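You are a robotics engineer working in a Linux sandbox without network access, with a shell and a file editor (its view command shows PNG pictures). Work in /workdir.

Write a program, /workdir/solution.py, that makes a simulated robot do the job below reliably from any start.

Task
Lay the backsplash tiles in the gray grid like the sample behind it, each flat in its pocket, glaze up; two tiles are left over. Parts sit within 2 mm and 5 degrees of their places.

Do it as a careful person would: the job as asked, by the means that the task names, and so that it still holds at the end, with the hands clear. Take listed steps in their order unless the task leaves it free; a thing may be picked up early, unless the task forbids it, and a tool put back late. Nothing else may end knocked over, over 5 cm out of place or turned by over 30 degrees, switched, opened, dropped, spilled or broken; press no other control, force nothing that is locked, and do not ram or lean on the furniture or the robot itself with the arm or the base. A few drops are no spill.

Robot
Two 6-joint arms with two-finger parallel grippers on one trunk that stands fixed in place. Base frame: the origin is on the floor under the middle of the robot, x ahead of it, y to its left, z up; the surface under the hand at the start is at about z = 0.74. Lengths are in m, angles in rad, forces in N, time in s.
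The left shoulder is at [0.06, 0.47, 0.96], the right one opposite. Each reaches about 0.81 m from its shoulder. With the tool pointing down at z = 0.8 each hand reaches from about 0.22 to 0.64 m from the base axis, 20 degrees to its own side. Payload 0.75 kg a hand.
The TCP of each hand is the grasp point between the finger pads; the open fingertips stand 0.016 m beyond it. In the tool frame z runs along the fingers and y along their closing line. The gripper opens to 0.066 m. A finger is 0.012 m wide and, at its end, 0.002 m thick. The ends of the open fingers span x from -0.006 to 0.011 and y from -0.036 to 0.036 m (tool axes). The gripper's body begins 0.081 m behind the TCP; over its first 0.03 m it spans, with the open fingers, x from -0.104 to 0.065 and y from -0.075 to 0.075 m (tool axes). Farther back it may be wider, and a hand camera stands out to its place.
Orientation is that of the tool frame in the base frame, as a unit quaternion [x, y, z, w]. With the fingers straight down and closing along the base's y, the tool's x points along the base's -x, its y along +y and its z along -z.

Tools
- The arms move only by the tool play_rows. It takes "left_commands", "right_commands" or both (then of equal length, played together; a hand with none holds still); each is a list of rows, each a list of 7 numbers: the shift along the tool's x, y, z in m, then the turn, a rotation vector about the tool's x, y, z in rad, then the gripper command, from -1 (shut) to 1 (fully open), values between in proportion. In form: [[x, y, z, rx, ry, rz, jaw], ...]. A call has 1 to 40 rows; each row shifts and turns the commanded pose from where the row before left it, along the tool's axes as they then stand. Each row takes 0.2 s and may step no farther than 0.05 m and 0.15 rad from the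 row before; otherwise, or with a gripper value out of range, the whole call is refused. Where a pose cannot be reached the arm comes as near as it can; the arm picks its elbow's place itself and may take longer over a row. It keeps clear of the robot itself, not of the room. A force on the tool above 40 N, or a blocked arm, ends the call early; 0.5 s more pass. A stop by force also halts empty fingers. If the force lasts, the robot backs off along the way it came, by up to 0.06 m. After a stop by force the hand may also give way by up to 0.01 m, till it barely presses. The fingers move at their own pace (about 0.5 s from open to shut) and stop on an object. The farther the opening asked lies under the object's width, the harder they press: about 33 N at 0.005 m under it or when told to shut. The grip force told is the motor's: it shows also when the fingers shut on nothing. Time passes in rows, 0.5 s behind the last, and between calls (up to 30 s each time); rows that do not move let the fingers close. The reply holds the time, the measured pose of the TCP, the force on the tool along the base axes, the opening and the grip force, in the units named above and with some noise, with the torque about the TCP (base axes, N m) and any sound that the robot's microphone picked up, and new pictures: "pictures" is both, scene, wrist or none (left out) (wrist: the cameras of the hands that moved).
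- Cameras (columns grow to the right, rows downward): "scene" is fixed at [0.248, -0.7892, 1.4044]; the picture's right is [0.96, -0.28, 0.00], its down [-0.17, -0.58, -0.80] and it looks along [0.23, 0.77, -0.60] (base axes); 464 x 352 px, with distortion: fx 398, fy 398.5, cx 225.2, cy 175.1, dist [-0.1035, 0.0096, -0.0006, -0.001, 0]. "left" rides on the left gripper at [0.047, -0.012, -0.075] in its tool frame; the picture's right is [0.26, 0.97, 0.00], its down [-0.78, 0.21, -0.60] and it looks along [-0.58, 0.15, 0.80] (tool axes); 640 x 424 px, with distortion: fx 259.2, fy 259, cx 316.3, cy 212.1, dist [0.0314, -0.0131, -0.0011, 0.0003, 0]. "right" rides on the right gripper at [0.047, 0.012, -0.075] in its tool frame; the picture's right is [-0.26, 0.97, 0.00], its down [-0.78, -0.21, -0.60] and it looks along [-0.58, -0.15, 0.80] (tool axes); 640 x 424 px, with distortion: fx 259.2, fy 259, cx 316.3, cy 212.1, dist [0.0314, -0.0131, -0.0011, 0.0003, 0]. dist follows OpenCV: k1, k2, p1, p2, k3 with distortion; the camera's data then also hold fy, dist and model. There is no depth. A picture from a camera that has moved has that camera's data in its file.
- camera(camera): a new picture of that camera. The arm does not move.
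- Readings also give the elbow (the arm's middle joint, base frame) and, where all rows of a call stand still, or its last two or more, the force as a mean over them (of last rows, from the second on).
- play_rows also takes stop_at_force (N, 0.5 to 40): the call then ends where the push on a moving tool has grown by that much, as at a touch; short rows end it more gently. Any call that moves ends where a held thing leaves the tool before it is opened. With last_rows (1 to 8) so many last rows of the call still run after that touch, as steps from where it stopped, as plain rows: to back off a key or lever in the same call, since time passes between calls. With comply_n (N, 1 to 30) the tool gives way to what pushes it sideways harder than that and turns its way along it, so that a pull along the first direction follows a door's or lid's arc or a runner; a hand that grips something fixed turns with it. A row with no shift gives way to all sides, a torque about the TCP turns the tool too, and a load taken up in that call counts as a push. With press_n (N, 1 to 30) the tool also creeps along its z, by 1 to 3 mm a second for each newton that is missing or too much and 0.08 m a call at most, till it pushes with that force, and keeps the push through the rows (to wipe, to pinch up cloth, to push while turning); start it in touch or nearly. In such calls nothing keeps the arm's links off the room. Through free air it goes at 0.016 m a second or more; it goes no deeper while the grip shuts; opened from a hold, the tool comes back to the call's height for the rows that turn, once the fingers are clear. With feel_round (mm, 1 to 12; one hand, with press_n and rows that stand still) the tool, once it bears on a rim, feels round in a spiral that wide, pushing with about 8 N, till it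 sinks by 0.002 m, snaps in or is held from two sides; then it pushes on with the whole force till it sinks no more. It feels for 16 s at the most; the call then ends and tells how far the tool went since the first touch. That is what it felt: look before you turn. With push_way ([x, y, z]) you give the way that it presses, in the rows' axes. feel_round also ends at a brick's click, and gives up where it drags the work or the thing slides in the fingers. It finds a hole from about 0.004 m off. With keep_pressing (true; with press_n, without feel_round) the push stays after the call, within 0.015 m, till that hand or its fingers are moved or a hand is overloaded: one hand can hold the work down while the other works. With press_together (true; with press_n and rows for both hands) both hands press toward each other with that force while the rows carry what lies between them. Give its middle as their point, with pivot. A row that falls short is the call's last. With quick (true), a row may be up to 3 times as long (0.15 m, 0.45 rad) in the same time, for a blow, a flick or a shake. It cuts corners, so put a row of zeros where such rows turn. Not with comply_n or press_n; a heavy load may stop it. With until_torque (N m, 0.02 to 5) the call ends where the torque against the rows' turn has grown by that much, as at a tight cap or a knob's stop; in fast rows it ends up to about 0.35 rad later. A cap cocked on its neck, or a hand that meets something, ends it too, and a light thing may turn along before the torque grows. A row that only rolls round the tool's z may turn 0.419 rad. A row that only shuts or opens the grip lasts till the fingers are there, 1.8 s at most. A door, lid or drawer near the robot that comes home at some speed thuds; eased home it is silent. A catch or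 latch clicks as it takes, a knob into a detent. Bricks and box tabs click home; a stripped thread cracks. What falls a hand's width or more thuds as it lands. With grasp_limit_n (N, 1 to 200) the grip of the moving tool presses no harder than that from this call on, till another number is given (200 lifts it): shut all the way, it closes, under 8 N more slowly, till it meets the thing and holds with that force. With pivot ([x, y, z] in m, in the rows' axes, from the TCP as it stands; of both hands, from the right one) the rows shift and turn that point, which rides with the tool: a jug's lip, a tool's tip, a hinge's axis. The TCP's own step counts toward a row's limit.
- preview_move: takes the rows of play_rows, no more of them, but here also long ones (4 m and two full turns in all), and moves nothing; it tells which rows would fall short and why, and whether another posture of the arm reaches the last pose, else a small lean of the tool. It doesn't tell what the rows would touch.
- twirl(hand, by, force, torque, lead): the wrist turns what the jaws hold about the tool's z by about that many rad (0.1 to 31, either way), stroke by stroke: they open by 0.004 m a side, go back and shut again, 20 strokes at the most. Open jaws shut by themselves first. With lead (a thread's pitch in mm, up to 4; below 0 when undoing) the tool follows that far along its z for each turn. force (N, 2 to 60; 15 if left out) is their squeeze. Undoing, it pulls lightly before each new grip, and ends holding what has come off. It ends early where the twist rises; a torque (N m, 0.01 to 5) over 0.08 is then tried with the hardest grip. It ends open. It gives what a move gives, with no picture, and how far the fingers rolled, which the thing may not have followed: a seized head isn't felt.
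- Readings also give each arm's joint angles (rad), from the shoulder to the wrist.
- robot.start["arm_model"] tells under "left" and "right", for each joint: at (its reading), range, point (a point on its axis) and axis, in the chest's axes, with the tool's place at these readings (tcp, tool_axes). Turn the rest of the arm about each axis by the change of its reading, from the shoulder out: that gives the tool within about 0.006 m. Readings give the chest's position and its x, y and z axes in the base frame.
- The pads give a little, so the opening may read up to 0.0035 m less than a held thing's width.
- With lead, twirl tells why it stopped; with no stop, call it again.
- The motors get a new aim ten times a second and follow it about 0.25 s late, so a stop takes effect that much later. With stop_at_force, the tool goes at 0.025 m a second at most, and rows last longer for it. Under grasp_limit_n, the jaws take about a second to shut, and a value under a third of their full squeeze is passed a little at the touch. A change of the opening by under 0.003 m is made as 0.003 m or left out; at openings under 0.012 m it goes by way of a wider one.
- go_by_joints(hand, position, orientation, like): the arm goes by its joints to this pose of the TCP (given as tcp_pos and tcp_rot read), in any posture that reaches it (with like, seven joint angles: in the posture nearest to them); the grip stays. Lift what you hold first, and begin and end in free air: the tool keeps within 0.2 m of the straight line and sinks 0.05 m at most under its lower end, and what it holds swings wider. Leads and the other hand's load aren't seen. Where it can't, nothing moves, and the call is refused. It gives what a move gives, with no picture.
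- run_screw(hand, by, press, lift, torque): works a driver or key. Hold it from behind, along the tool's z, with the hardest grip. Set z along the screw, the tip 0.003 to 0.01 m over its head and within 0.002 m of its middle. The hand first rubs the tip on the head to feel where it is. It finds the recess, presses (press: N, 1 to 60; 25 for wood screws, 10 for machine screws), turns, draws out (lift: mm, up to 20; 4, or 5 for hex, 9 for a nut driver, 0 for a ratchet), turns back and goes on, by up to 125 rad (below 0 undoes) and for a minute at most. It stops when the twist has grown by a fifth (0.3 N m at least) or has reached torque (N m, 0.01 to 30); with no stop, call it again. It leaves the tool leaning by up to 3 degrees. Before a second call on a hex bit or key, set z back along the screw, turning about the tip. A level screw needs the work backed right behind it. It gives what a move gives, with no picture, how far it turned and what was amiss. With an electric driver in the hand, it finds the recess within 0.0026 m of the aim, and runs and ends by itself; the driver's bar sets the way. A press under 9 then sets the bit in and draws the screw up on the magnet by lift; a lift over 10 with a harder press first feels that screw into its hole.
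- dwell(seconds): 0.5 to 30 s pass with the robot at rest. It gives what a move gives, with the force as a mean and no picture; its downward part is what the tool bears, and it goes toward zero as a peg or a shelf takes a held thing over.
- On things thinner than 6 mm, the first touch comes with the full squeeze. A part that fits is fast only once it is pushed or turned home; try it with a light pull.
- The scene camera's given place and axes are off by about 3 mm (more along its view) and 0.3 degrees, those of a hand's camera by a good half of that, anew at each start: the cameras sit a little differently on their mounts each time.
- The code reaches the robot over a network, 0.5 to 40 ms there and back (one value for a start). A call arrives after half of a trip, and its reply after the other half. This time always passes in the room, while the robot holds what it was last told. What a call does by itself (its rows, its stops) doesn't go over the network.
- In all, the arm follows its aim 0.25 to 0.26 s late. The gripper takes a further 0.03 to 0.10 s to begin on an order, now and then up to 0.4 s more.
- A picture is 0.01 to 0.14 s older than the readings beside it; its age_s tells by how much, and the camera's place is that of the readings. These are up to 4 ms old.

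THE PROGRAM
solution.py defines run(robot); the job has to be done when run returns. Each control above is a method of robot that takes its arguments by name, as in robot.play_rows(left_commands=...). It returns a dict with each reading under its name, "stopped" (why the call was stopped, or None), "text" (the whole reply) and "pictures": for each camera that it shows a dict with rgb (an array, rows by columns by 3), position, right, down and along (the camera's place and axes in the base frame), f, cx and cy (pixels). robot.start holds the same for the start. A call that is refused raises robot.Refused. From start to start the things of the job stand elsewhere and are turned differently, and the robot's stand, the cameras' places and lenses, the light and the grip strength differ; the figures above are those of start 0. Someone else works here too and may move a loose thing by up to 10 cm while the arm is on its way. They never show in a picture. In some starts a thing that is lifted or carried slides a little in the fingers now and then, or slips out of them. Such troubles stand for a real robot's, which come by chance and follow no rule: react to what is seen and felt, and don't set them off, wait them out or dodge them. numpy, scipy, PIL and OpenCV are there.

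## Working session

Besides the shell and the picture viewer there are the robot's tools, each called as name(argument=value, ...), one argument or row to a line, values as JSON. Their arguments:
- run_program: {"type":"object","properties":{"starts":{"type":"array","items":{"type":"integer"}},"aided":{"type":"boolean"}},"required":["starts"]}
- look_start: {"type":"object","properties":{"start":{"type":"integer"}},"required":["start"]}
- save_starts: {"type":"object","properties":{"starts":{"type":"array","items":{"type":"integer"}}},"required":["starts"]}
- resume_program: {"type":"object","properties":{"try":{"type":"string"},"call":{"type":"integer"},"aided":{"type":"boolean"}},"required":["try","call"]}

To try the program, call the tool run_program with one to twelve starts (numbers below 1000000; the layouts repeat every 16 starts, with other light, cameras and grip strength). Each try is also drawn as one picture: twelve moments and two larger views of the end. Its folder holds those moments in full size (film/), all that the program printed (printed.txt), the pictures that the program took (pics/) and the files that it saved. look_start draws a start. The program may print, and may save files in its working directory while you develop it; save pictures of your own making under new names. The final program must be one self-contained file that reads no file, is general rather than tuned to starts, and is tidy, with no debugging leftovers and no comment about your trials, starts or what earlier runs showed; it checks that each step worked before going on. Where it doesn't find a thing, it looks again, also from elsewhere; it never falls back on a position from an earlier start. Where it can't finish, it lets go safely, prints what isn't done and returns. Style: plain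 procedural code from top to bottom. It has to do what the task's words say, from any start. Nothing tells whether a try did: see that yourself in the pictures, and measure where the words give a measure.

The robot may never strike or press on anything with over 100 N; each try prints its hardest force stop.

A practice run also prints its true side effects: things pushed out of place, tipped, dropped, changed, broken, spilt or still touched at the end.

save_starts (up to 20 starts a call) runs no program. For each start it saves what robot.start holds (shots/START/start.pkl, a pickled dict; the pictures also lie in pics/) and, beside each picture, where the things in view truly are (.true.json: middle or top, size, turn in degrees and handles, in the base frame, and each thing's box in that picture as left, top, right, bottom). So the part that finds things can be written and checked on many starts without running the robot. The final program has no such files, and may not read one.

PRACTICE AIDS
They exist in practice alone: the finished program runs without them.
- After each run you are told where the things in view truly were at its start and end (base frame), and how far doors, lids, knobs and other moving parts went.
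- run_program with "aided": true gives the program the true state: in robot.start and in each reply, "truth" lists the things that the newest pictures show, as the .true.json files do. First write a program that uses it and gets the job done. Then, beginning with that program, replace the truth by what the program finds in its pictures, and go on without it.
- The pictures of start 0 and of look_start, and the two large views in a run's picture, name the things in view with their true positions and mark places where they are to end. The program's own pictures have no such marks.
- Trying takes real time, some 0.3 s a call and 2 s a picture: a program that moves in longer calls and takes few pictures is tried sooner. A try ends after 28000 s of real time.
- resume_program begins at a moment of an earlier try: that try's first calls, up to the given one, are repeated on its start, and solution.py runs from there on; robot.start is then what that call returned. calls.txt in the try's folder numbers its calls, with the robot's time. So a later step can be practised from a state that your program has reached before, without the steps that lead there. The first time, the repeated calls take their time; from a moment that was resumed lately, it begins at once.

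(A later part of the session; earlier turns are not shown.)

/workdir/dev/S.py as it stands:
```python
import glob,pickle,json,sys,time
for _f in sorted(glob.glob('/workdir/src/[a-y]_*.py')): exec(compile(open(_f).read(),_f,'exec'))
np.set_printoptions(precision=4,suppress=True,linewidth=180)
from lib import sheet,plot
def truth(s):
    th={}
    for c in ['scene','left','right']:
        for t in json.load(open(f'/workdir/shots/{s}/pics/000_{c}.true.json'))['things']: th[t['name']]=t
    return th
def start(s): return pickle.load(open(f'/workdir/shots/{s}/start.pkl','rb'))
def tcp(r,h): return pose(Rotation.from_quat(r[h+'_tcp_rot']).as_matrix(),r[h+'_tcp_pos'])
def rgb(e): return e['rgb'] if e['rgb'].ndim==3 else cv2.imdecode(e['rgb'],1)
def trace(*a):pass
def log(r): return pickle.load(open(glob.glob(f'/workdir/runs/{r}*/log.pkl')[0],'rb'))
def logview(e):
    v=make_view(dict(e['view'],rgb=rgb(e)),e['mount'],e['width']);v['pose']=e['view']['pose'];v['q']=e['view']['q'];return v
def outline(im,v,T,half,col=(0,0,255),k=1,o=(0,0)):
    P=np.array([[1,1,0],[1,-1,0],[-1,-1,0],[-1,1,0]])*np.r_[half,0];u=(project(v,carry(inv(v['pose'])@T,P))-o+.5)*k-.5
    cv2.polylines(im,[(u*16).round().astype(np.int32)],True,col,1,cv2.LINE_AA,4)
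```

```bash
cd /workdir && for s in 32 35 37 42 44 46; do echo == $s; grep -E "nudge|MISLAID|pinched|pulled|EXCEPTION|grid searched" runs/022_start$s/trace.txt | cut -c1-170; done | head -220
```

```text
== 32
[72 p22] grid searched ((214), (1.0))
[116 p30] MISLAID True small yellow tile ('TRUE', array([1.8, 1.2, 4. ]), (3.0), 1)
[137 p36] nudge 0.05000000000000043 0 [12.5  -0.67] ('TRUE', array([1.8, 0.2, 2. ]), (2.0), 10)
[142 p37] nudged [-1.36 -1.41 -0.79 -0.41 -1.33  3.34] ('TRUE', array([1.8, 0.2, 2. ]), (2.0), 10)
[143 p37] nudged [-0.84 -0.6  -1.33 -2.25  0.59 -0.45] ('TRUE', array([1.8, 0.2, 2. ]), (2.0), 10)
[145 p37] nudged [ -0.43   0.8   -0.12  23.55 -25.27  11.47] ('TRUE', array([0.8, 0.3, 2. ]), (3.0), 9)
[147 p37] nudged [-0.43 -0.27 -0.5   0.35  5.23 -0.07] ('TRUE', array([-0.3, -0.7, -0. ]), (-0.0), 0)
[182 p44] MISLAID True short teal tile ('TRUE', array([-1.3, -3. ,  4. ]), (2.0), 0)
[205 p50] nudge 0.05000000000000043 180 [-26.5   -0.01] ('TRUE', array([-1.2,  0. ,  2. ]), (1.0), 4)
[211 p51] nudged [ 0.26 -0.57 -0.07  2.68 -0.84 -0.24] ('TRUE', array([-1.3, -1. ,  2. ]), (1.0), 4)
[214 p51] nudged [ -1.02   0.67   0.18  21.82 -15.37  -9.4 ] ('TRUE', array([-1.3, -1. ,  2. ]), (1.0), 4)
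[215 p51] nudged [-0.25  1.16 -0.39  3.45 -1.1  -1.09] ('TRUE', array([-1.3, -1. ,  2. ]), (1.0), 4)
[217 p51] nudged [ 0.49 -1.68 -0.25 -9.05 -6.34  3.18] ('TRUE', array([-0.2,  0. , -0. ]), (0.0), 0)
[270 p61] MISLAID True small teal tile ('TRUE', array([-2.8, -2.2,  4. ]), (3.0), 1)
[329 p71] MISLAID True short brown tile ('TRUE', array([-2.6, -2.7,  4. ]), (-1.0), 1)
[355 p77] nudge 0.05000000000000043 180 [-12.5   -4.62] ('TRUE', array([-2.6, -2.7,  4. ]), (-2.0), 0)
[361 p78] nudged [ 0.11  0.08 -0.44  1.19 -2.03  4.45] ('TRUE', array([-2.6, -2.7,  4. ]), (-2.0), 0)
[363 p78] nudged [-0.07  0.04 -1.17 -5.04 -4.34 -1.14] ('TRUE', array([-2.6, -2.7,  4. ]), (-1.0), 0)
[365 p78] nudged [ -0.91  -0.63  -0.19 -30.76  28.6   11.41] ('TRUE', array([-1.6, -2.7,  4. ]), (-0.0), 0)
[367 p78] nudged [ -0.17  -1.83  -0.2  -18.1   12.63   4.49] ('TRUE', array([ 0.5, -1.8,  2. ]), (-0.0), 5)
[380 p81] nudge 0.05000000000000043 -90 [  0.4 -26.5] ('TRUE', array([ 0.5, -1.8,  2. ]), (-0.0), 5)
[387 p82] nudged [-0.32 -0.7   0.15 -0.97  1.27  4.03] ('TRUE', array([ 0.5, -1.8,  2. ]), (-0.0), 5)
[391 p82] nudged [  1.03   0.53  -1.46 -29.29 -41.23 -14.  ] ('TRUE', array([ 0.5, -1.8,  2. ]), (-0.0), 5)
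[395 p82] nudge off
[395 p82] nudged [ -0.04   0.92  -2.11 -19.8  -49.6    0.47] ('TRUE', array([ 0.5, -0.8,  2. ]), (1.0), 4)
[399 p82] nudge off
[399 p82] nudged [  0.39   0.68  -1.77 -23.57 -34.61  13.06] ('TRUE', array([ 0.5,  0.2, -0. ]), (-0.0), 0)
[521 p102] MISLAID True square white tile ('TRUE', array([1.1, 3.5, 4. ]), (-2.0), 1)
[542 p108] nudge 0.05000000000000043 90 [-1.6 26.5] ('TRUE', array([0.1, 2.5, 2. ]), (-2.0), 5)
[547 p109] nudged [-0.34  0.98 -0.15 -3.92  5.71  4.94] ('TRUE', array([0.1, 2.5, 2. ]), (-2.0), 5)
[548 p109] nudged [-0.09  0.15  0.64  1.98 -0.43  1.47] ('TRUE', array([0.1, 2.5, 2. ]), (-2.0), 5)
[551 p109] nudged [ -0.5   -0.85  -0.37 -16.94 -17.93   9.21] ('TRUE', array([0. , 1.5, 2. ]), (-1.0), 5)
[553 p109] nudged [  0.22   0.34  -0.06 -24.98 -17.26  11.94] ('TRUE', array([ 0. , -0.5, -0. ]), (0.0), 0)
[606 p122] MISLAID True square black tile ('TRUE', array([-1.5,  1. ,  5. ]), (-1.0), 1)
[627 p128] nudge 0.05000000000000043 180 [-26.5   -0.98] ('TRUE', array([-1.5, -0. ,  2. ]), (-1.0), 4)
[635 p129] nudged [-0.55 -0.52  0.88  1.32  1.33 -2.05] ('TRUE', array([-1.5, -0. ,  2. ]), (-1.0), 4)
[636 p129] nudged [-0.57 -0.   -0.44  1.45 -2.39  0.32] ('TRUE', array([-1.5, -0. ,  2. ]), (-1.0), 4)
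[637 p129] nudged [-0.51 -0.05  0.06  1.32 -2.39  0.54] ('TRUE', array([-1.5, -0. ,  2. ]), (-1.0), 4)
[638 p129] nudged [-0.16 -0.08  0.05  1.25 -2.39  0.67] ('TRUE', array([-0.5, -0. , -0. ]), (0.0), 0)
[706 p142] MISLAID True small cream tile ('TRUE', array([ 3.3, -0.8,  4. ]), (2.0), 1)
[727 p148] nudge 0.05000000000000043 0 [12.5  -0.54] ('TRUE', array([ 3.3, -0.8,  2. ]), (-0.0), 11)
[732 p149] nudged [ 0.11 -0.55 -1.16 -2.84 -2.74  0.58] ('TRUE', array([ 3.3, -0.8,  2. ]), (-0.0), 11)
[733 p149] nudged [ 0.49 -0.95  0.17 -2.92 -0.55 -1.1 ] ('TRUE', array([ 3.3, -0.8,  2. ]), (-0.0), 11)
[734 p149] nudged [-0.58 -1.3  -0.29 -6.6  -1.58  2.95] ('TRUE', array([ 2.3, -0.8,  2. ]), (1.0), 10)
[738 p149] nudged [-0.66 -1.01 -0.4  -2.54 -4.09  0.85] ('TRUE', array([ 1.3, -0.7,  2. ]), (1.0), 11)
[748 p152] nudge 0.05000000000000043 -90 [  3.71 -12.5 ] ('TRUE', array([ 1.3, -0.7,  2. ]), (-0.0), 10)
[754 p153] nudged [ -0.5   -1.19  -0.52 -23.08 -23.2  -26.22] ('TRUE', array([ 1.3, -0.7,  2. ]), (-0.0), 10)
[755 p153] nudged [-0.19  1.97  1.07  0.25  0.93 -1.46] ('TRUE', array([ 1.3, -0.7,  2. ]), (-0.0), 10)
[756 p153] nudged [-0.43  0.74  0.41  0.96  0.4  -4.51] ('TRUE', array([1.3, 0.3, 2. ]), (2.0), 9)
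[757 p153] nudged [ 0.18 -0.05 -0.48 -1.6   0.06 -7.56] ('TRUE', array([ 0.3,  0.3, -0. ]), (-1.0), 0)
[868 p176] MISLAID True short white tile ('TRUE', array([ 1.4, -3.3,  4. ]), (2.0), 0)
[895 p182] nudge 0.05000000000000043 -90 [  0.54 -26.5 ] ('TRUE', array([ 0.5, -2.3,  2. ]), (2.0), 5)
[900 p183] nudged [-0.29  1.13 -0.06 -0.12  2.15 -5.42] ('TRUE', array([ 0.5, -2.3,  2. ]), (2.0), 5)
[901 p183] nudged [ 0.76 -0.4  -0.28 -1.62 -2.69 -1.87] ('TRUE', array([ 0.5, -2.3,  2. ]), (2.0), 5)
[902 p183] nudged [-0.9  -0.69 -0.05  2.59  0.62  5.89] ('TRUE', array([ 0.5, -2.3,  2. ]), (1.0), 5)
[906 p183] nudged [  0.77   0.66  -0.54  25.59 -32.58   3.17] ('TRUE', array([-0.5, -1.3, -0. ]), (0.0), 0)
[976 p195] MISLAID True large cream tile ('TRUE', array([1.5, 2.2, 5. ]), (-1.0), 1)
[1003 p201] nudge 0.05000000000000043 0 [40.5   3.28] ('TRUE', array([1.5, 1.2, 4. ]), (-1.0), 0)
[1012 p202] nudged [ 1.12 -0.55 -1.35 -1.32 -0.25 -7.34] ('TRUE', array([1.5, 1.2, 4. ]), (-1.0), 0)
[1014 p202] nudged [  1.4    2.65  -0.99  31.15 -28.44  18.85] ('TRUE', array([1.5, 1.2, 4. ]), (-1.0), 0)
[1018 p202] nudged [  1.04   0.23  -1.28  27.07 -36.48  -6.72] ('TRUE', array([-0.5,  1.2,  2. ]), (-1.0), 4)
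[1022 p202] nudged [ -0.47   0.06  -1.    35.93 -29.47  -2.99] ('TRUE', array([-0.5,  1.2,  2. ]), (0.0), 4)
[1037 p205] nudge 0.13000000000000045 90 [-1.24 26.5 ] ('TRUE', array([-0.5,  1.2,  2. ]), (0.0), 5)
[1043 p206] nudged [  0.09   0.46  -0.99 -25.4  -26.79   6.05] ('TRUE', array([-0.5,  1.2,  2. ]), (0.0), 5)
[1045 p206] nudged [  0.54  -1.39   0.14 -15.51  -0.75   5.53] ('TRUE', array([-0.5,  1.2,  2. ]), (0.0), 5)
[1047 p206] nudged [ 0.06 -0.06 -0.1  -6.51 -0.19  2.57] ('TRUE', array([-0.5, -0.8, -0. ]), (0.0), 0)
[1049 p206] nudged [  0.24   1.96   0.36 -14.7  -18.62   3.28] ('TRUE', array([-0.5, -0.8, -0. ]), (0.0), 0)
[1160 p225] MISLAID True long brown tile ('TRUE', array([1.3, 1.7, 4. ]), (0.0), 1)
== 35
[116 p29] MISLAID True small yellow tile ('TRUE', array([-2.3,  0.1,  4. ]), (-3.0), 1)
[137 p35] nudge 0.05000000000000043 180 [-12.5   -1.17] ('TRUE', array([-1.3,  0.2,  2. ]), (-3.0), 10)
[143 p36] nudged [-0.68 -0.36 -0.79 -0.05 -2.85 -3.06] ('TRUE', array([-1.3,  0.2,  2. ]), (-3.0), 10)
[145 p36] nudged [ 0.35  0.35  1.06 -1.84  3.9   4.72] ('TRUE', array([-1.3,  0.2,  2. ]), (-3.0), 10)
[147 p36] nudged [  0.06  -0.27  -0.51 -15.51   8.66  12.24] ('TRUE', array([-1.2, -0.8,  2. ]), (-2.0), 10)
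[149 p36] nudged [  0.04  -2.47  -0.06 -13.36  -0.32   5.36] ('TRUE', array([-0.2, -0.7, -0. ]), (1.0), 0)
[204 p46] MISLAID True short teal tile ('TRUE', array([-1.6,  0.8,  4. ]), (-2.0), 0)
[225 p52] nudge 0.05000000000000043 180 [-26.5    0.77] ('TRUE', array([-1.5, -0.2,  3. ]), (-2.0), 5)
[231 p53] nudged [-1.29 -0.43 -0.54 -0.85  8.45  2.59] ('TRUE', array([-1.5, -0.2,  3. ]), (-2.0), 5)
[232 p53] nudged [ 0.49 -1.43  0.46 -0.54  6.09  1.44] ('TRUE', array([-1.5, -0.2,  3. ]), (-2.0), 5)
[233 p53] nudged [-0.57 -1.13 -0.52 -0.41  4.35  3.81] ('TRUE', array([-1.5, -0.2,  2. ]), (-2.0), 5)
[235 p53] nudged [-0.07  0.57  0.09 15.92 -8.26 -2.48] ('TRUE', array([ 0.5, -0. , -0. ]), (0.0), 0)
[308 p67] MISLAID True small teal tile ('TRUE', array([ 3. , -1.6,  5. ]), (-2.0), 1)
[334 p73] nudge 0.05000000000000043 0 [12.5  -2.24] ('TRUE', array([ 3.1, -2.6,  4. ]), (-2.0), 0)
[339 p74] nudged [ 0.59  0.02  0.16 -3.55 -3.79 -1.38] ('TRUE', array([ 3.1, -2.6,  4. ]), (-2.0), 0)
[340 p74] nudged [-0.36  0.26  0.64  0.24 -1.57 -1.43] ('TRUE', array([ 3.1, -2.6,  4. ]), (-2.0), 0)
[342 p74] nudged [-0.78 -1.18 -0.09  0.57 -1.21  2.23] ('TRUE', array([ 2.1, -2.7,  4. ]), (-1.0), 2)
[343 p74] nudged [-0.45  1.6  -0.14  4.75 -1.35  0.19] ('TRUE', array([ 0.1, -2.9,  2. ]), (1.0), 10)
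[353 p77] nudge 0.05000000000000043 -90 [  0.04 -12.5 ] ('TRUE', array([ 0.1, -2.9,  2. ]), (1.0), 10)
[358 p78] nudged [ 0.27  1.41 -0.54 -0.93  1.53  0.44] ('TRUE', array([ 0.1, -2.9,  2. ]), (1.0), 10)
[360 p78] nudged [-0.19 -0.42 -0.45  1.52 -2.09 -1.53] ('TRUE', array([ 0.1, -2.9,  2. ]), (1.0), 10)
[361 p78] nudged [-0.77  0.11  0.25  0.22 -0.75 -1.82] ('TRUE', array([-0. , -1.9,  2. ]), (1.0), 10)
[363 p78] nudged [-0.27 -0.16  0.16  5.79  8.49  4.14] ('TRUE', array([-0.1, -0.9,  2. ]), (3.0), 10)
[373 p81] nudge 0.05000000000000043 0 [12.5  -3.84] ('TRUE', array([-0.1, -0.9,  2. ]), (3.0), 10)
[378 p82] nudged [ 0.04 -2.22 -0.76  2.11 -1.33 -0.86] ('TRUE', array([-0.1, -0.9,  2. ]), (3.0), 10)
[379 p82] nudged [-0.13 -0.14  1.19 -3.96 -3.53 -3.92] ('TRUE', array([-0.1, -0.9,  2. ]), (3.0), 10)
[380 p82] nudged [-0.33 -1.23 -0.05 -1.72 -3.93 -6.23] ('TRUE', array([-0.1, -0.9,  2. ]), (3.0), 10)
[382 p82] nudged [-0.25 -0.54 -0.4  -1.53  8.88 -0.16] ('TRUE', array([-0.1, -0.9,  2. ]), (0.0), 7)
[479 p101] MISLAID True short brown tile ('TRUE', array([0.9, 0.8, 4. ]), (-1.0), 1)
[567 p117] MISLAID True square teal tile ('TRUE', array([3. , 2.4, 4. ]), (0.0), 0)
[593 p123] nudge 0.05000000000000043 0 [26.5   2.62] ('TRUE', array([3. , 2.4, 4. ]), (-1.0), 0)
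[598 p124] nudged [-0.31  1.51  0.95  0.89  4.12 -2.61] ('TRUE', array([3. , 2.4, 4. ]), (-1.0), 0)
[599 p124] nudged [ 0.03 -0.43  0.75 -1.06  2.37 -0.29] ('TRUE', array([3. , 2.4, 4. ]), (-1.0), 0)
[600 p124] nudged [ 0.57 -0.37  0.04 -2.63  2.24 -0.7 ] ('TRUE', array([1.1, 1.2, 2. ]), (2.0), 5)
[604 p124] nudged [-0.48 -0.09  0.59 -0.54 -2.19 -4.19] ('TRUE', array([-0.7, -1. , -0. ]), (1.0), 0)
[708 p146] MISLAID True square black tile ('TRUE', array([-3. ,  2.8,  4. ]), (-1.0), 0)
[729 p152] nudge 0.05000000000000043 90 [-2.23 26.5 ] ('TRUE', array([-3. ,  2.8,  4. ]), (-1.0), 0)
[735 p153] nudged [  0.86  -1.74   0.06 -11.18   1.52   5.66] ('TRUE', array([-3. ,  2.8,  4. ]), (-1.0), 0)
[736 p153] nudged [ 0.21 -0.54 -0.47 -5.32 -0.9   3.95] ('TRUE', array([-3. ,  2.8,  4. ]), (-1.0), 0)
[738 p153] nudged [-0.68 -0.15 -0.61 15.57 21.68 -6.06] ('TRUE', array([-2.9,  1.8,  4. ]), (-1.0), 0)
[739 p153] nudged [ 0.03 -0.15 -0.67 -0.89  3.6   2.14] ('TRUE', array([-1.8, -0.1,  2. ]), (-2.0), 4)
[751 p156] nudge 0.05000000000000043 180 [-26.5  -2.4] ('TRUE', array([-1.8, -0.1,  2. ]), (-2.0), 4)
[759 p157] nudged [-0.37 -1.78 -0.05 32.11 28.88 11.87] ('TRUE', array([-1.8, -0.1,  2. ]), (-2.0), 4)
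[761 p157] nudged [ 1.31  0.26 -0.58  0.06 -8.9   6.52] ('TRUE', array([-1.8, -0.1,  2. ]), (-2.0), 4)
[764 p157] nudged [ -0.05  -1.3    0.11 -47.24 -33.8   -7.09] ('TRUE', array([-0.7, -1.1, -0. ]), (0.0), 0)
[768 p157] nudge off
[768 p157] nudged [ -1.76   1.93  -0.75 -51.44 -33.05   3.67] ('TRUE', array([-0.8, -0.1, -0. ]), (0.0), 0)
[861 p172] MISLAID True small cream tile ('TRUE', array([-1.6, -3.8,  4. ]), (4.0), 1)
[882 p178] nudge 0.05000000000000043 -90 [ -1.3 -12.5] ('TRUE', array([-1.6, -3.8,  4. ]), (4.0), 3)
[887 p179] nudged [ 0.89 -0.64 -0.29  3.31 -4.65 -0.3 ] ('TRUE', array([-1.6, -3.8,  4. ]), (4.0), 3)
[888 p179] nudged [-0.62 -0.33  0.72  2.99  0.85  0.75] ('TRUE', array([-1.6, -3.8,  4. ]), (4.0), 3)
[890 p179] nudged [-0.69  0.91 -0.1  17.05 25.01 11.81] ('TRUE', array([-0.9, -0.7,  2. ]), (4.0), 9)
[891 p179] nudged [-0.45 -0.12  0.21 -0.74  1.86 -2.62] ('TRUE', array([-0.9, -0.7,  2. ]), (3.0), 9)
[931 p189] MISLAID True short black tile ('TRUE', array([2.6, 0.7, 4. ]), (-1.0), 0)
[952 p195] nudge 0.05000000000000043 0 [26.5   0.84] ('TRUE', array([ 2.7, -0.3,  2. ]), (0.0), 4)
[958 p196] nudged [ 0.27 -1.07  0.43  0.31  8.83 -1.96] ('TRUE', array([ 2.7, -0.3,  2. ]), (0.0), 4)
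[961 p196] nudged [ 0.07 -0.67 -0.68 -5.61 -0.66  1.92] ('TRUE', array([ 2.7, -0.3,  2. ]), (0.0), 4)
[963 p196] nudged [ 0.23 -1.14 -0.16 -7.33  2.66 -2.83] ('TRUE', array([ 0.7, -0.5,  2. ]), (1.0), 4)
[965 p196] nudged [  0.54  -1.86   0.19 -17.36  13.5  -10.57] ('TRUE', array([-0.2, -1.5, -0. ]), (0.0), 0)
[1005 p206] MISLAID True short white tile ('TRUE', array([-3. ,  0.1,  4. ]), (1.0), 0)
[1032 p212] nudge 0.05000000000000043 180 [-12.5    3.72] ('TRUE', array([-2. ,  0.2,  2. ]), (1.0), 10)
[1039 p213] nudged [-0.84 -0.56  0.77 15.66 24.87  7.61] ('TRUE', array([-2. ,  0.2,  2. ]), (1.0), 10)
[1041 p213] nudged [ 1.41 -0.07 -0.4  27.48 26.63 22.34] ('TRUE', array([-2. ,  0.2,  2. ]), (1.0), 10)
[1043 p213] nudged [  0.31  -1.38  -0.67 -23.44 -10.88  -9.65] ('TRUE', array([-1. ,  0.3,  2. ]), (1.0), 10)
[1047 p213] nudged [  0.32   0.9    0.05 -27.89 -30.92  -0.3 ] ('TRUE', array([ 0. ,  0.4, -0. ]), (0.0), 0)
[1109 p226] MISLAID True large cream tile ('TRUE', array([-0.9,  1.9,  5. ]), (0.0), 0)
[1136 p232] nudge 0.05000000000000043 90 [ 0.33 26.5 ] ('TRUE', array([-1. ,  2.9,  2. ]), (0.0), 5)
[1143 p233] nudged [-0.32 -0.41 -1.3  -6.4   1.48  6.74] ('TRUE', array([-1. ,  2.9,  2. ]), (0.0), 5)
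[1145 p233] nudged [ -0.01  -1.62  -0.06 -25.78 -22.12  12.96] ('TRUE', array([-1. ,  2.9,  2. ]), (0.0), 5)
[1147 p233] nudged [ 0.87  0.42 -0.63 14.93 18.95 -4.54] ('TRUE', array([-0.8,  0.9, -0. ]), (0.0), 0)
[1151 p233] nudged [ -1.03  -0.21  -0.17 -22.89 -13.41  -6.44] ('TRUE', array([-0.8,  0.9, -0. ]), (0.0), 0)
== 37
[95 p24] MISLAID True small yellow tile ('TRUE', array([-2., -1.,  6.]), (1.0), 1)
[119 p30] nudge 0.05000000000000043 180 [-12.5    1.07] ('TRUE', array([-2.2, -0. ,  2. ]), (1.0), 10)
[126 p31] nudged [ 0.46  0.77  0.95  2.07 -3.13  1.11] ('TRUE', array([-2.2, -0. ,  2. ]), (1.0), 10)
[127 p31] nudged [-0.21  0.21 -0.37  0.61 -2.3   3.98] ('TRUE', array([-2.2, -0. ,  2. ]), (1.0), 10)
[129 p31] nudged [  0.25   0.25  -0.33  19.35 -20.87  10.69] ('TRUE', array([-0. , -0.6,  2. ]), (0.0), 8)
[130 p31] nudged [ 0.33 -0.08 -0.21  0.42 -1.9   1.52] ('TRUE', array([-0. , -0.6, -0. ]), (-1.0), 0)
[165 p38] MISLAID True short teal tile ('TRUE', array([-0.4, -3.5,  4. ]), (-2.0), 0)
[189 p44] nudge 0.05000000000000043 -90 [  1.56 -12.5 ] ('TRUE', array([ 0.4, -2.3,  2. ]), (-1.0), 10)
[198 p45] nudged [ 0.45 -0.21 -0.82  1.64 -3.76  3.58] ('TRUE', array([ 0.4, -2.3,  2. ]), (-1.0), 10)
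[199 p45] nudged [0.09 0.9  0.06 2.94 2.88 0.08] ('TRUE', array([ 0.4, -2.3,  2. ]), (-1.0), 10)
[200 p45] nudged [ 0.12  0.22 -0.66  0.89  2.67 -0.1 ] ('TRUE', array([ 0.4, -2.3,  2. ]), (-1.0), 10)
[202 p45] nudged [-0.19  0.86  0.01 17.89 10.72 -1.61] ('TRUE', array([-0. , -0.3, -0. ]), (-1.0), 0)
[247 p55] MISLAID True small teal tile ('TRUE', array([-3.4, -2.1,  4. ]), (0.0), 1)
[270 p61] nudge 0.05000000000000043 180 [-12.5   0.2] ('TRUE', array([-2.6, -0.9,  2. ]), (1.0), 10)
[277 p62] nudged [-1.42  1.2  -0.01  6.89  5.65  7.82] ('TRUE', array([-2.6, -0.9,  2. ]), (1.0), 10)
[279 p62] nudged [-0.21 -1.08 -0.08 -1.32  3.38 -4.96] ('TRUE', array([-2.6, -0.9,  2. ]), (1.0), 10)
[280 p62] nudged [ 0.37 -0.03 -0.23 -0.78 -1.69  0.04] ('TRUE', array([-1.6, -0.7,  2. ]), (2.0), 10)
[281 p62] nudged [-0.49  0.48 -0.17  0.85 -0.43 -3.12] ('TRUE', array([-1.4, -1.7,  2. ]), (2.0), 10)
[291 p65] nudge 0.05000000000000043 -90 [ -4.42 -12.5 ] ('TRUE', array([-1.4, -1.7,  2. ]), (2.0), 10)
[297 p66] nudged [ 0.42 -0.49 -0.01 -5.27 -4.12  0.62] ('TRUE', array([-1.4, -1.7,  2. ]), (2.0), 10)
[298 p66] nudged [-0.26 -0.79 -0.1  -1.59 -0.2  -2.02] ('TRUE', array([-1.4, -1.7,  2. ]), (2.0), 10)
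[299 p66] nudged [ 0.55  0.53 -0.32 -1.2  -1.54 -0.29] ('TRUE', array([-1.4, -1.7,  2. ]), (2.0), 10)
[300 p66] nudged [ 0.37 -0.35  0.07 -1.33 -1.92 -2.85] ('TRUE', array([-0.6, -0.5, -0. ]), (0.0), 0)
[345 p76] MISLAID True short brown tile ('TRUE', array([2.5, 2.3, 4. ]), (-2.0), 1)
[366 p82] nudge 0.05000000000000043 0 [12.5   3.59] ('TRUE', array([2.7, 1.3, 4. ]), (-2.0), 0)
[371 p83] nudged [-0.15 -0.15  0.54  1.35  2.36  1.1 ] ('TRUE', array([2.7, 1.3, 4. ]), (-2.0), 0)
[373 p83] nudged [ -0.34   0.89   0.53  26.38 -23.23 -21.74] ('TRUE', array([2.7, 1.3, 4. ]), (-2.0), 0)
[374 p83] nudged [-0.47  0.35 -1.02 -0.32  3.59  0.73] ('TRUE', array([0.7, 0.9, 4. ]), (0.0), 10)
[376 p83] nudged [-0.26  0.68 -0.37 -4.67  4.81  3.4 ] ('TRUE', array([-0.1, -0.3, -0. ]), (0.0), 0)
[421 p93] MISLAID True long brown tile ('TRUE', array([-2.3, -3.6,  4. ]), (-2.0), 1)
[448 p99] nudge 0.05000000000000043 -90 [  2.77 -12.5 ] ('TRUE', array([-2.3, -3.6,  4. ]), (-2.0), 0)
[454 p100] nudged [  0.77  -0.34   0.39  -0.5  -10.5    1.62] ('TRUE', array([-2.3, -3.6,  4. ]), (-2.0), 0)
[455 p100] nudged [-0.6  -0.3   0.3  -1.41  0.27  4.42] ('TRUE', array([-2.3, -3.6,  4. ]), (-2.0), 0)
[456 p100] nudged [-0.31 -0.87 -0.92 -3.23  0.33  3.49] ('TRUE', array([-2.5, -2.6,  4. ]), (-1.0), 3)
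[457 p100] nudged [-0.27 -0.55  0.02  3.21 -1.27  3.24] ('TRUE', array([-1.9, -0.4,  2. ]), (1.0), 3)
[467 p103] nudge 0.05000000000000043 180 [-40.5   -0.29] ('TRUE', array([-1.9, -0.4,  2. ]), (0.0), 3)
[474 p104] nudged [-0.5  -0.41  0.08 -2.4  -2.5   2.05] ('TRUE', array([-1.9, -0.4,  2. ]), (0.0), 3)
[475 p104] nudged [ 0.36  0.21 -0.66 -4.12 -0.83 -1.9 ] ('TRUE', array([-1.9, -0.4,  2. ]), (0.0), 3)
[476 p104] nudged [ 0.14  0.51 -0.82  1.89 -3.48  2.08] ('TRUE', array([-0.9, -0.2, -0. ]), (0.0), 0)
[480 p104] nudged [ 0.28 -1.07 -0.38 -3.55 -5.77 -6.71] ('TRUE', array([ 0.,  0., -0.]), (0.0), 0)
[501 p110] grid searched ((364), (0.99))
[534 p115] MISLAID True square teal tile ('TRUE', array([ 1.3, -2.3,  4. ]), (-1.0), 0)
[588 p124] MISLAID True square white tile ('TRUE', array([1.1, 0.2, 4. ]), (2.0), 1)
[636 p131] MISLAID True square black tile ('TRUE', array([3.8, 0.6, 4. ]), (0.0), 0)
[661 p137] nudge 0.05000000000000043 0 [26.5   3.13] ('TRUE', array([3.8, 0.6, 4. ]), (0.0), 0)
[668 p138] nudged [ 0.29 -2.11  1.61 -4.55 -4.29 -2.58] ('TRUE', array([ 3.1, -0.6,  2. ]), (1.0), 5)
[669 p138] nudged [-0.3  -1.77 -0.74  0.84 -3.19 -0.07] ('TRUE', array([2.9, 0.3, 2. ]), (1.0), 5)
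[673 p138] nudged [ -1.26  -1.09  -1.02 -46.43  43.12   8.79] ('TRUE', array([2.9, 0.3, 2. ]), (1.0), 5)
[677 p138] nudge off
[677 p138] nudged [ -1.6   -0.72  -1.23 -33.29  37.3  -15.02] ('TRUE', array([1.7, 1.1, 2. ]), (2.0), 5)
[687 p141] nudge 0.05000000000000043 0 [26.5 -1.4] ('TRUE', array([1.7, 1.1, 2. ]), (2.0), 4)
[692 p142] nudged [ 0.72 -0.98  0.58 -2.83 -5.95 -0.9 ] ('TRUE', array([1.7, 1.1, 2. ]), (1.0), 5)
[696 p142] nudged [  1.91   1.52  -1.   -27.46  25.6   13.81] ('TRUE', array([1.7, 1.1, 2. ]), (1.0), 4)
[700 p142] nudged [  0.48   1.25   0.49 -39.43  44.17   4.37] ('TRUE', array([-0.3,  0.6, -0. ]), (0.0), 0)
[701 p142] nudged [-0.44 -0.65 -0.41 -2.53  1.35 -0.84] ('TRUE', array([-0.3,  0.6, -0. ]), (0.0), 0)
[775 p155] MISLAID True small cream tile ('TRUE', array([-1. , -0.3,  4. ]), (0.0), 1)
[825 p165] MISLAID True short black tile ('TRUE', array([-2.2,  3.6,  4. ]), (-1.0), 0)
[852 p171] nudge 0.05000000000000043 90 [-1.16 12.5 ] ('TRUE', array([0.2, 2.1, 2. ]), (-1.0), 10)
[859 p172] nudged [-1.12 -1.42 -0.4  -1.33 21.33 -0.85] ('TRUE', array([0.2, 2.1, 2. ]), (-1.0), 10)
[860 p172] nudged [-0.57  0.04  0.06 -0.4  -2.44  1.59] ('TRUE', array([0.2, 2.1, 2. ]), (-1.0), 10)
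[862 p172] nudged [ 0.52 -0.19  0.11  8.94  2.24 -0.52] ('TRUE', array([-0.3, -0.1, -0. ]), (1.0), 0)
[865 p172] nudged [-0.6   0.83 -0.35  6.29  5.67 -3.  ] ('TRUE', array([-0.3, -0.1, -0. ]), (1.0), 0)
[979 p192] MISLAID True large cream tile ('TRUE', array([-6.7, -2.6,  5. ]), (0.0), 0)
[985 p193] grid searched ((113), (0.82))
[997 p196] grid searched ((187), (0.75))
[1000 p197] grid searched ((249), (0.76))
== 42
[82 p22] pinched 0.0019 [ 0.43 -0.72 -1.69 11.96  2.69 -0.79] [-0.04  0.02  0.  ]
[83 p22] pulled 0.0019 [ 9.55 11.96 -2.19 17.92 -6.15 18.9 ]
[140 p30] MISLAID True small yellow tile ('TRUE', array([-2.2,  0.3,  4. ]), (-3.0), 2)
[170 p36] nudge 0.05000000000000043 180 [-12.5   -1.37] ('TRUE', array([-1.2,  0.3,  2. ]), (-3.0), 10)
[175 p37] nudged [ 0.29 -0.49  0.12 -4.16  0.06 -2.24] ('TRUE', array([-1.2,  0.3,  2. ]), (-3.0), 10)
[177 p37] nudged [ 0.71  0.7   0.6  -2.83 -1.4  -1.97] ('TRUE', array([-1.2,  0.3,  2. ]), (-3.0), 10)
[181 p37] nudge off
[181 p37] nudged [  1.02  -0.7   -2.38 -18.99  -9.68   2.1 ] ('TRUE', array([-0.2,  0.3, -0. ]), (0.0), 0)
[183 p37] nudged [ 0.23 -1.07 -0.3  41.59 29.67  5.37] ('TRUE', array([ 0.8,  0.3, -0. ]), (1.0), 0)
[240 p47] MISLAID True short teal tile ('TRUE', array([-3.2,  1.1,  4. ]), (-1.0), 0)
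[270 p53] nudge 0.05000000000000043 180 [-26.5    0.55] ('TRUE', array([-2.2,  1. ,  2. ]), (-2.0), 4)
```

```bash
cd /workdir && cat dev/t31.py; python dev/t31.py 022 2>&1 | tail -30
```

```text
from S import *
np.set_printoptions(precision=3,suppress=True,linewidth=200)
for d in sorted(sum([glob.glob(f'/workdir/runs/{r}*') for r in sys.argv[1:]],[])):
    L=pickle.load(open(d+'/log.pkl','rb'));last={};touched=set()
    for i,e in enumerate(L):
        if e.get('held'):
            touched|={t.get('name') for t in e['tiles'] if t['pocket']==e['held']['pocket']}
        for n,t in e['truth'].items():
            if n in last and n not in touched:
                m=np.array(t['centre'])-last[n]['centre']
                if np.linalg.norm(m[:2])>.008 and t['centre'][2]<.75+.1*(not n.endswith('tile')):print(d[14:],i,e['fn'][1:],n,m,t['yaw']-last[n]['yaw'])
            last[n]=t
022_start32 21 ['draw_grid_near', 'attempt'] laying grid [-0.085 -0.02   0.   ] 1.0
022_start32 214 ['near_views', 'find_near'] long brown tile [-0.067 -0.015  0.   ] -46.0
022_start37 51 ['sight_tile', 'take'] large cream tile [-0.09   0.027  0.   ] 0.0
022_start42 22 ['look_at', 'seek_grid'] laying grid [-0.028  0.004  0.   ] -1.0
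022_start42 40 ['sight_tile', 'take'] square white tile [-0.058  0.008  0.   ] 1.0
022_start42 171 ['look_at', 'seek_grid'] laying grid [-0.017  0.02   0.   ] 0.0
022_start42 232 ['near_views', 'find_near'] long brown tile [-0.065 -0.021  0.   ] -20.0
022_start44 21 ['sight_tile', 'take'] short brown tile [ 0.068 -0.029  0.   ] -1.0
022_start44 212 ['near_views', 'find_near'] long brown tile [-0.067 -0.016  0.   ] 1.0
022_start46 25 ['look_at', 'seek_grid'] laying grid [-0.029 -0.026  0.   ] 1.0
022_start46 198 ['near_views', 'find_near'] long brown tile [-0.06  -0.008  0.   ] -45.0
```

```bash
cd /workdir && grep -nE "pinched|pulled|=====|EXCEPTION|grid searched" runs/022_start42/trace.txt | cut -c1-200; python - <<'E'
import pickle,numpy as np
np.set_printoptions(precision=3,suppress=True,linewidth=200)
C=pickle.load(open('/workdir/runs/022_start32/calls.pkl','rb'))
for i,c in enumerate(C):
    if c['stopped']:
        for d in C[i-3:i+3]:print(d['n'],d['hand'],d['fn'],d['rows'],d['aim'],d['q'],d['tool'][:3,3],d['force'],d['stopped'])
E
```

```text
62:[82 p22] pinched 0.0019 [ 0.43 -0.72 -1.69 11.96  2.69 -0.79] [-0.04  0.02  0.  ]
63:[83 p22] pulled 0.0019 [ 9.55 11.96 -2.19 17.92 -6.15 18.9 ]
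65:[88 p23] ===== small yellow tile False ('left', array([0.01, 0.01]), 0, (0.1), (0.1), False)
76:[110 p26] ===== small yellow tile False ('right', array([0.01, 0.01]), 0, (0.4), (0.5), True)
151:[197 p40] ===== short teal tile False ('left', array([0.01, 0.03]), 0, (0.1), (0.1), False)
162:[219 p43] ===== short teal tile False ('right', array([0.03, 0.01]), 0, (0.1), (0.1), True)
254:[304 p60] ===== small teal tile False ('right', array([0.01, 0.01]), 0, (0.1), (0.4), True)
347:[404 p77] ===== short brown tile False ('left', array([0.03, 0.01]), 0, (0.5), (0.4), True)
439:[494 p94] ===== long brown tile False None
440:[494 p94] ===== square teal tile False ('left', array([0.03, 0.03]), 0, (0.2), (2.3), True)
548:[614 p114] ===== square white tile False ('left', array([0.03, 0.03]), 0, (0.1), (0.1), False)
559:[638 p117] ===== square white tile False ('right', array([0.03, 0.03]), 0, (1.0), (2.9), True)
657:[744 p134] ===== square black tile False ('right', array([0.03, 0.03]), 0, (0.3), (0.1), True)
747:[833 p151] ===== small cream tile False ('left', array([0.01, 0.01]), 0, (0.1), (0.1), False)
758:[855 p154] ===== small cream tile False ('right', array([0.01, 0.01]), 0, (0.2), (1.7), True)
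834:[963 p171] pinched 0.0019 [ -0.21   0.75  -1.89   7.55 -10.62   3.96] [-0.02  0.02  0.  ]
835:[964 p171] pulled 0.0019 [-5.44  1.15 -1.78 15.6  -7.98  3.21]
837:[970 p172] ===== short black tile False ('right', array([0.01, 0.03]), 0, (0.1), (0.1), False)
848:[991 p175] ===== short black tile False ('left', array([0.03, 0.01]), 0, (0.6), (2.3), True)
890:[1054 p184] ===== short white tile False ('right', array([0.01, 0.03]), 0, (0.0), (0.1), True)
981:[1147 p201] ===== large cream tile False ('right', array([0.04, 0.03]), 0, (0.1), (1.0), True)
1129:[1304 p230] ===== long brown tile False None
1144:[1330 p235] ===== long brown tile False ('right', array([0.04, 0.01]), 0, (0.2), (0.9), True)
1200 right ['follow', 'travel'] 8 [0.689 0.869 1.054 0.47  1.135 1.445] [0.688 0.901 1.06  0.468 1.129 1.44 ] [ 0.451 -0.053  0.814] [7.3, 5.6, -0.7] None
1203 right ['follow', 'travel'] 10 [ 0.92   0.982  0.709 -0.069  1.375  1.579] [ 0.919  1.005  0.72  -0.067  1.374  1.575] [ 0.43  -0.019  0.828] [1.8, 1.3, 0.0] None
1206 right ['follow', 'travel'] 19 [ 0.898  0.507  1.918  1.375 -0.028  1.62 ] [ 0.903  0.531  1.918 -1.774  0.024  4.768] [ 0.413 -0.079  0.809] [2.1, 2.6, -3.2] None
1208 right ['follow', 'travel'] 40 [ 0.573 -0.057  2.211  0.736  0.808  2.178] [ 0.897  0.118  2.203  3.116  0.141 -0.204] [ 0.379 -0.104  0.944] [-5.1, -1.8, 0.3] stopped in row 35 (right hand): the arm was blocked; the commanded pose is now the measured one
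1210 right ['follow', 'travel'] 31 [ 0.508 -0.304  2.268 -0.076  1.122  2.968] [ 0.507 -0.304  2.273 -0.074  1.12   2.963] [ 0.28  -0.359  0.952] [-1.6, -0.1, 1.2] None
1212 left ['follow', 'travel'] 18 [0.786 0.735 1.312 0.47  0.741 2.139] [0.787 0.75  1.325 0.464 0.747 2.146] [0.428 0.013 0.821] [-3.1, 2.7, 0.5] None
```

```bash
cd /workdir && python - <<'E'
import pickle,numpy as np,glob,collections
np.set_printoptions(precision=2,suppress=True,linewidth=200)
D=collections.defaultdict(list)
for d in sorted(glob.glob('/workdir/runs/02[0-2]*')):
    L=pickle.load(open(d+'/log.pkl','rb'))
    for e in L:
        D[tuple(e['fn'][1:])].append(e['view']['q'][4])
for k,v in D.items():print(k,len(v),np.sort(v)[:8],(np.array(v)<.25).sum())
E
```

```text
('survey', 'attempt') 44 [1.35 1.39 1.4  1.41 1.42 1.42 1.43 1.43] 0
('look_at', 'study') 376 [0.28 0.28 0.29 0.31 0.32 0.32 0.33 0.33] 0
('look_at', 'read_sample') 23 [0.34 0.38 0.45 0.46 0.52 0.55 0.56 0.57] 0
('attempt', 'run') 6 [1.18 1.19 1.23 1.27 1.29 1.31] 0
('look_at', 'seek_grid') 11 [0.81 0.86 0.92 0.92 0.93 0.95 0.96 1.07] 0
('sight_tile', 'take') 402 [0.08 0.23 0.24 0.25 0.29 0.3  0.35 0.37] 4
('take', 'advance') 375 [0.03 0.13 0.14 0.15 0.15 0.15 0.2  0.21] 9
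('advance', 'attempt') 99 [0.5  0.51 0.52 0.53 0.54 0.55 0.58 0.58] 0
('hover', 'lower') 269 [0.51 0.54 0.56 0.57 0.58 0.6  0.6  0.61] 0
('lower', 'lay') 293 [0.48 0.54 0.56 0.58 0.58 0.58 0.58 0.59] 0
('near_views', 'check') 1326 [0.   0.01 0.01 0.01 0.03 0.03 0.03 0.04] 119
('take', 'shift_tile') 22 [0.83 0.83 0.83 0.84 0.86 0.88 0.89 0.89] 0
('near_views', 'find_near') 417 [0.06 0.07 0.07 0.08 0.1  0.11 0.12 0.12] 40
('look_at', 'side_hues') 4 [0.44 0.67 0.76 1.08] 0
('look_at', 'search_table') 22 [0.32 0.32 0.34 0.56 0.56 0.66 0.66 0.7 ] 0
('draw_grid_near', 'attempt') 3 [1.18 1.21 1.24] 0
('lower', 'lower') 130 [0.5  0.53 0.54 0.54 0.57 0.59 0.6  0.6 ] 0
('nudge', 'advance') 60 [0.66 0.66 0.68 0.81 0.84 0.84 0.87 0.91] 0
('draw_grid_near', 'advance') 1 [1.24] 0
```

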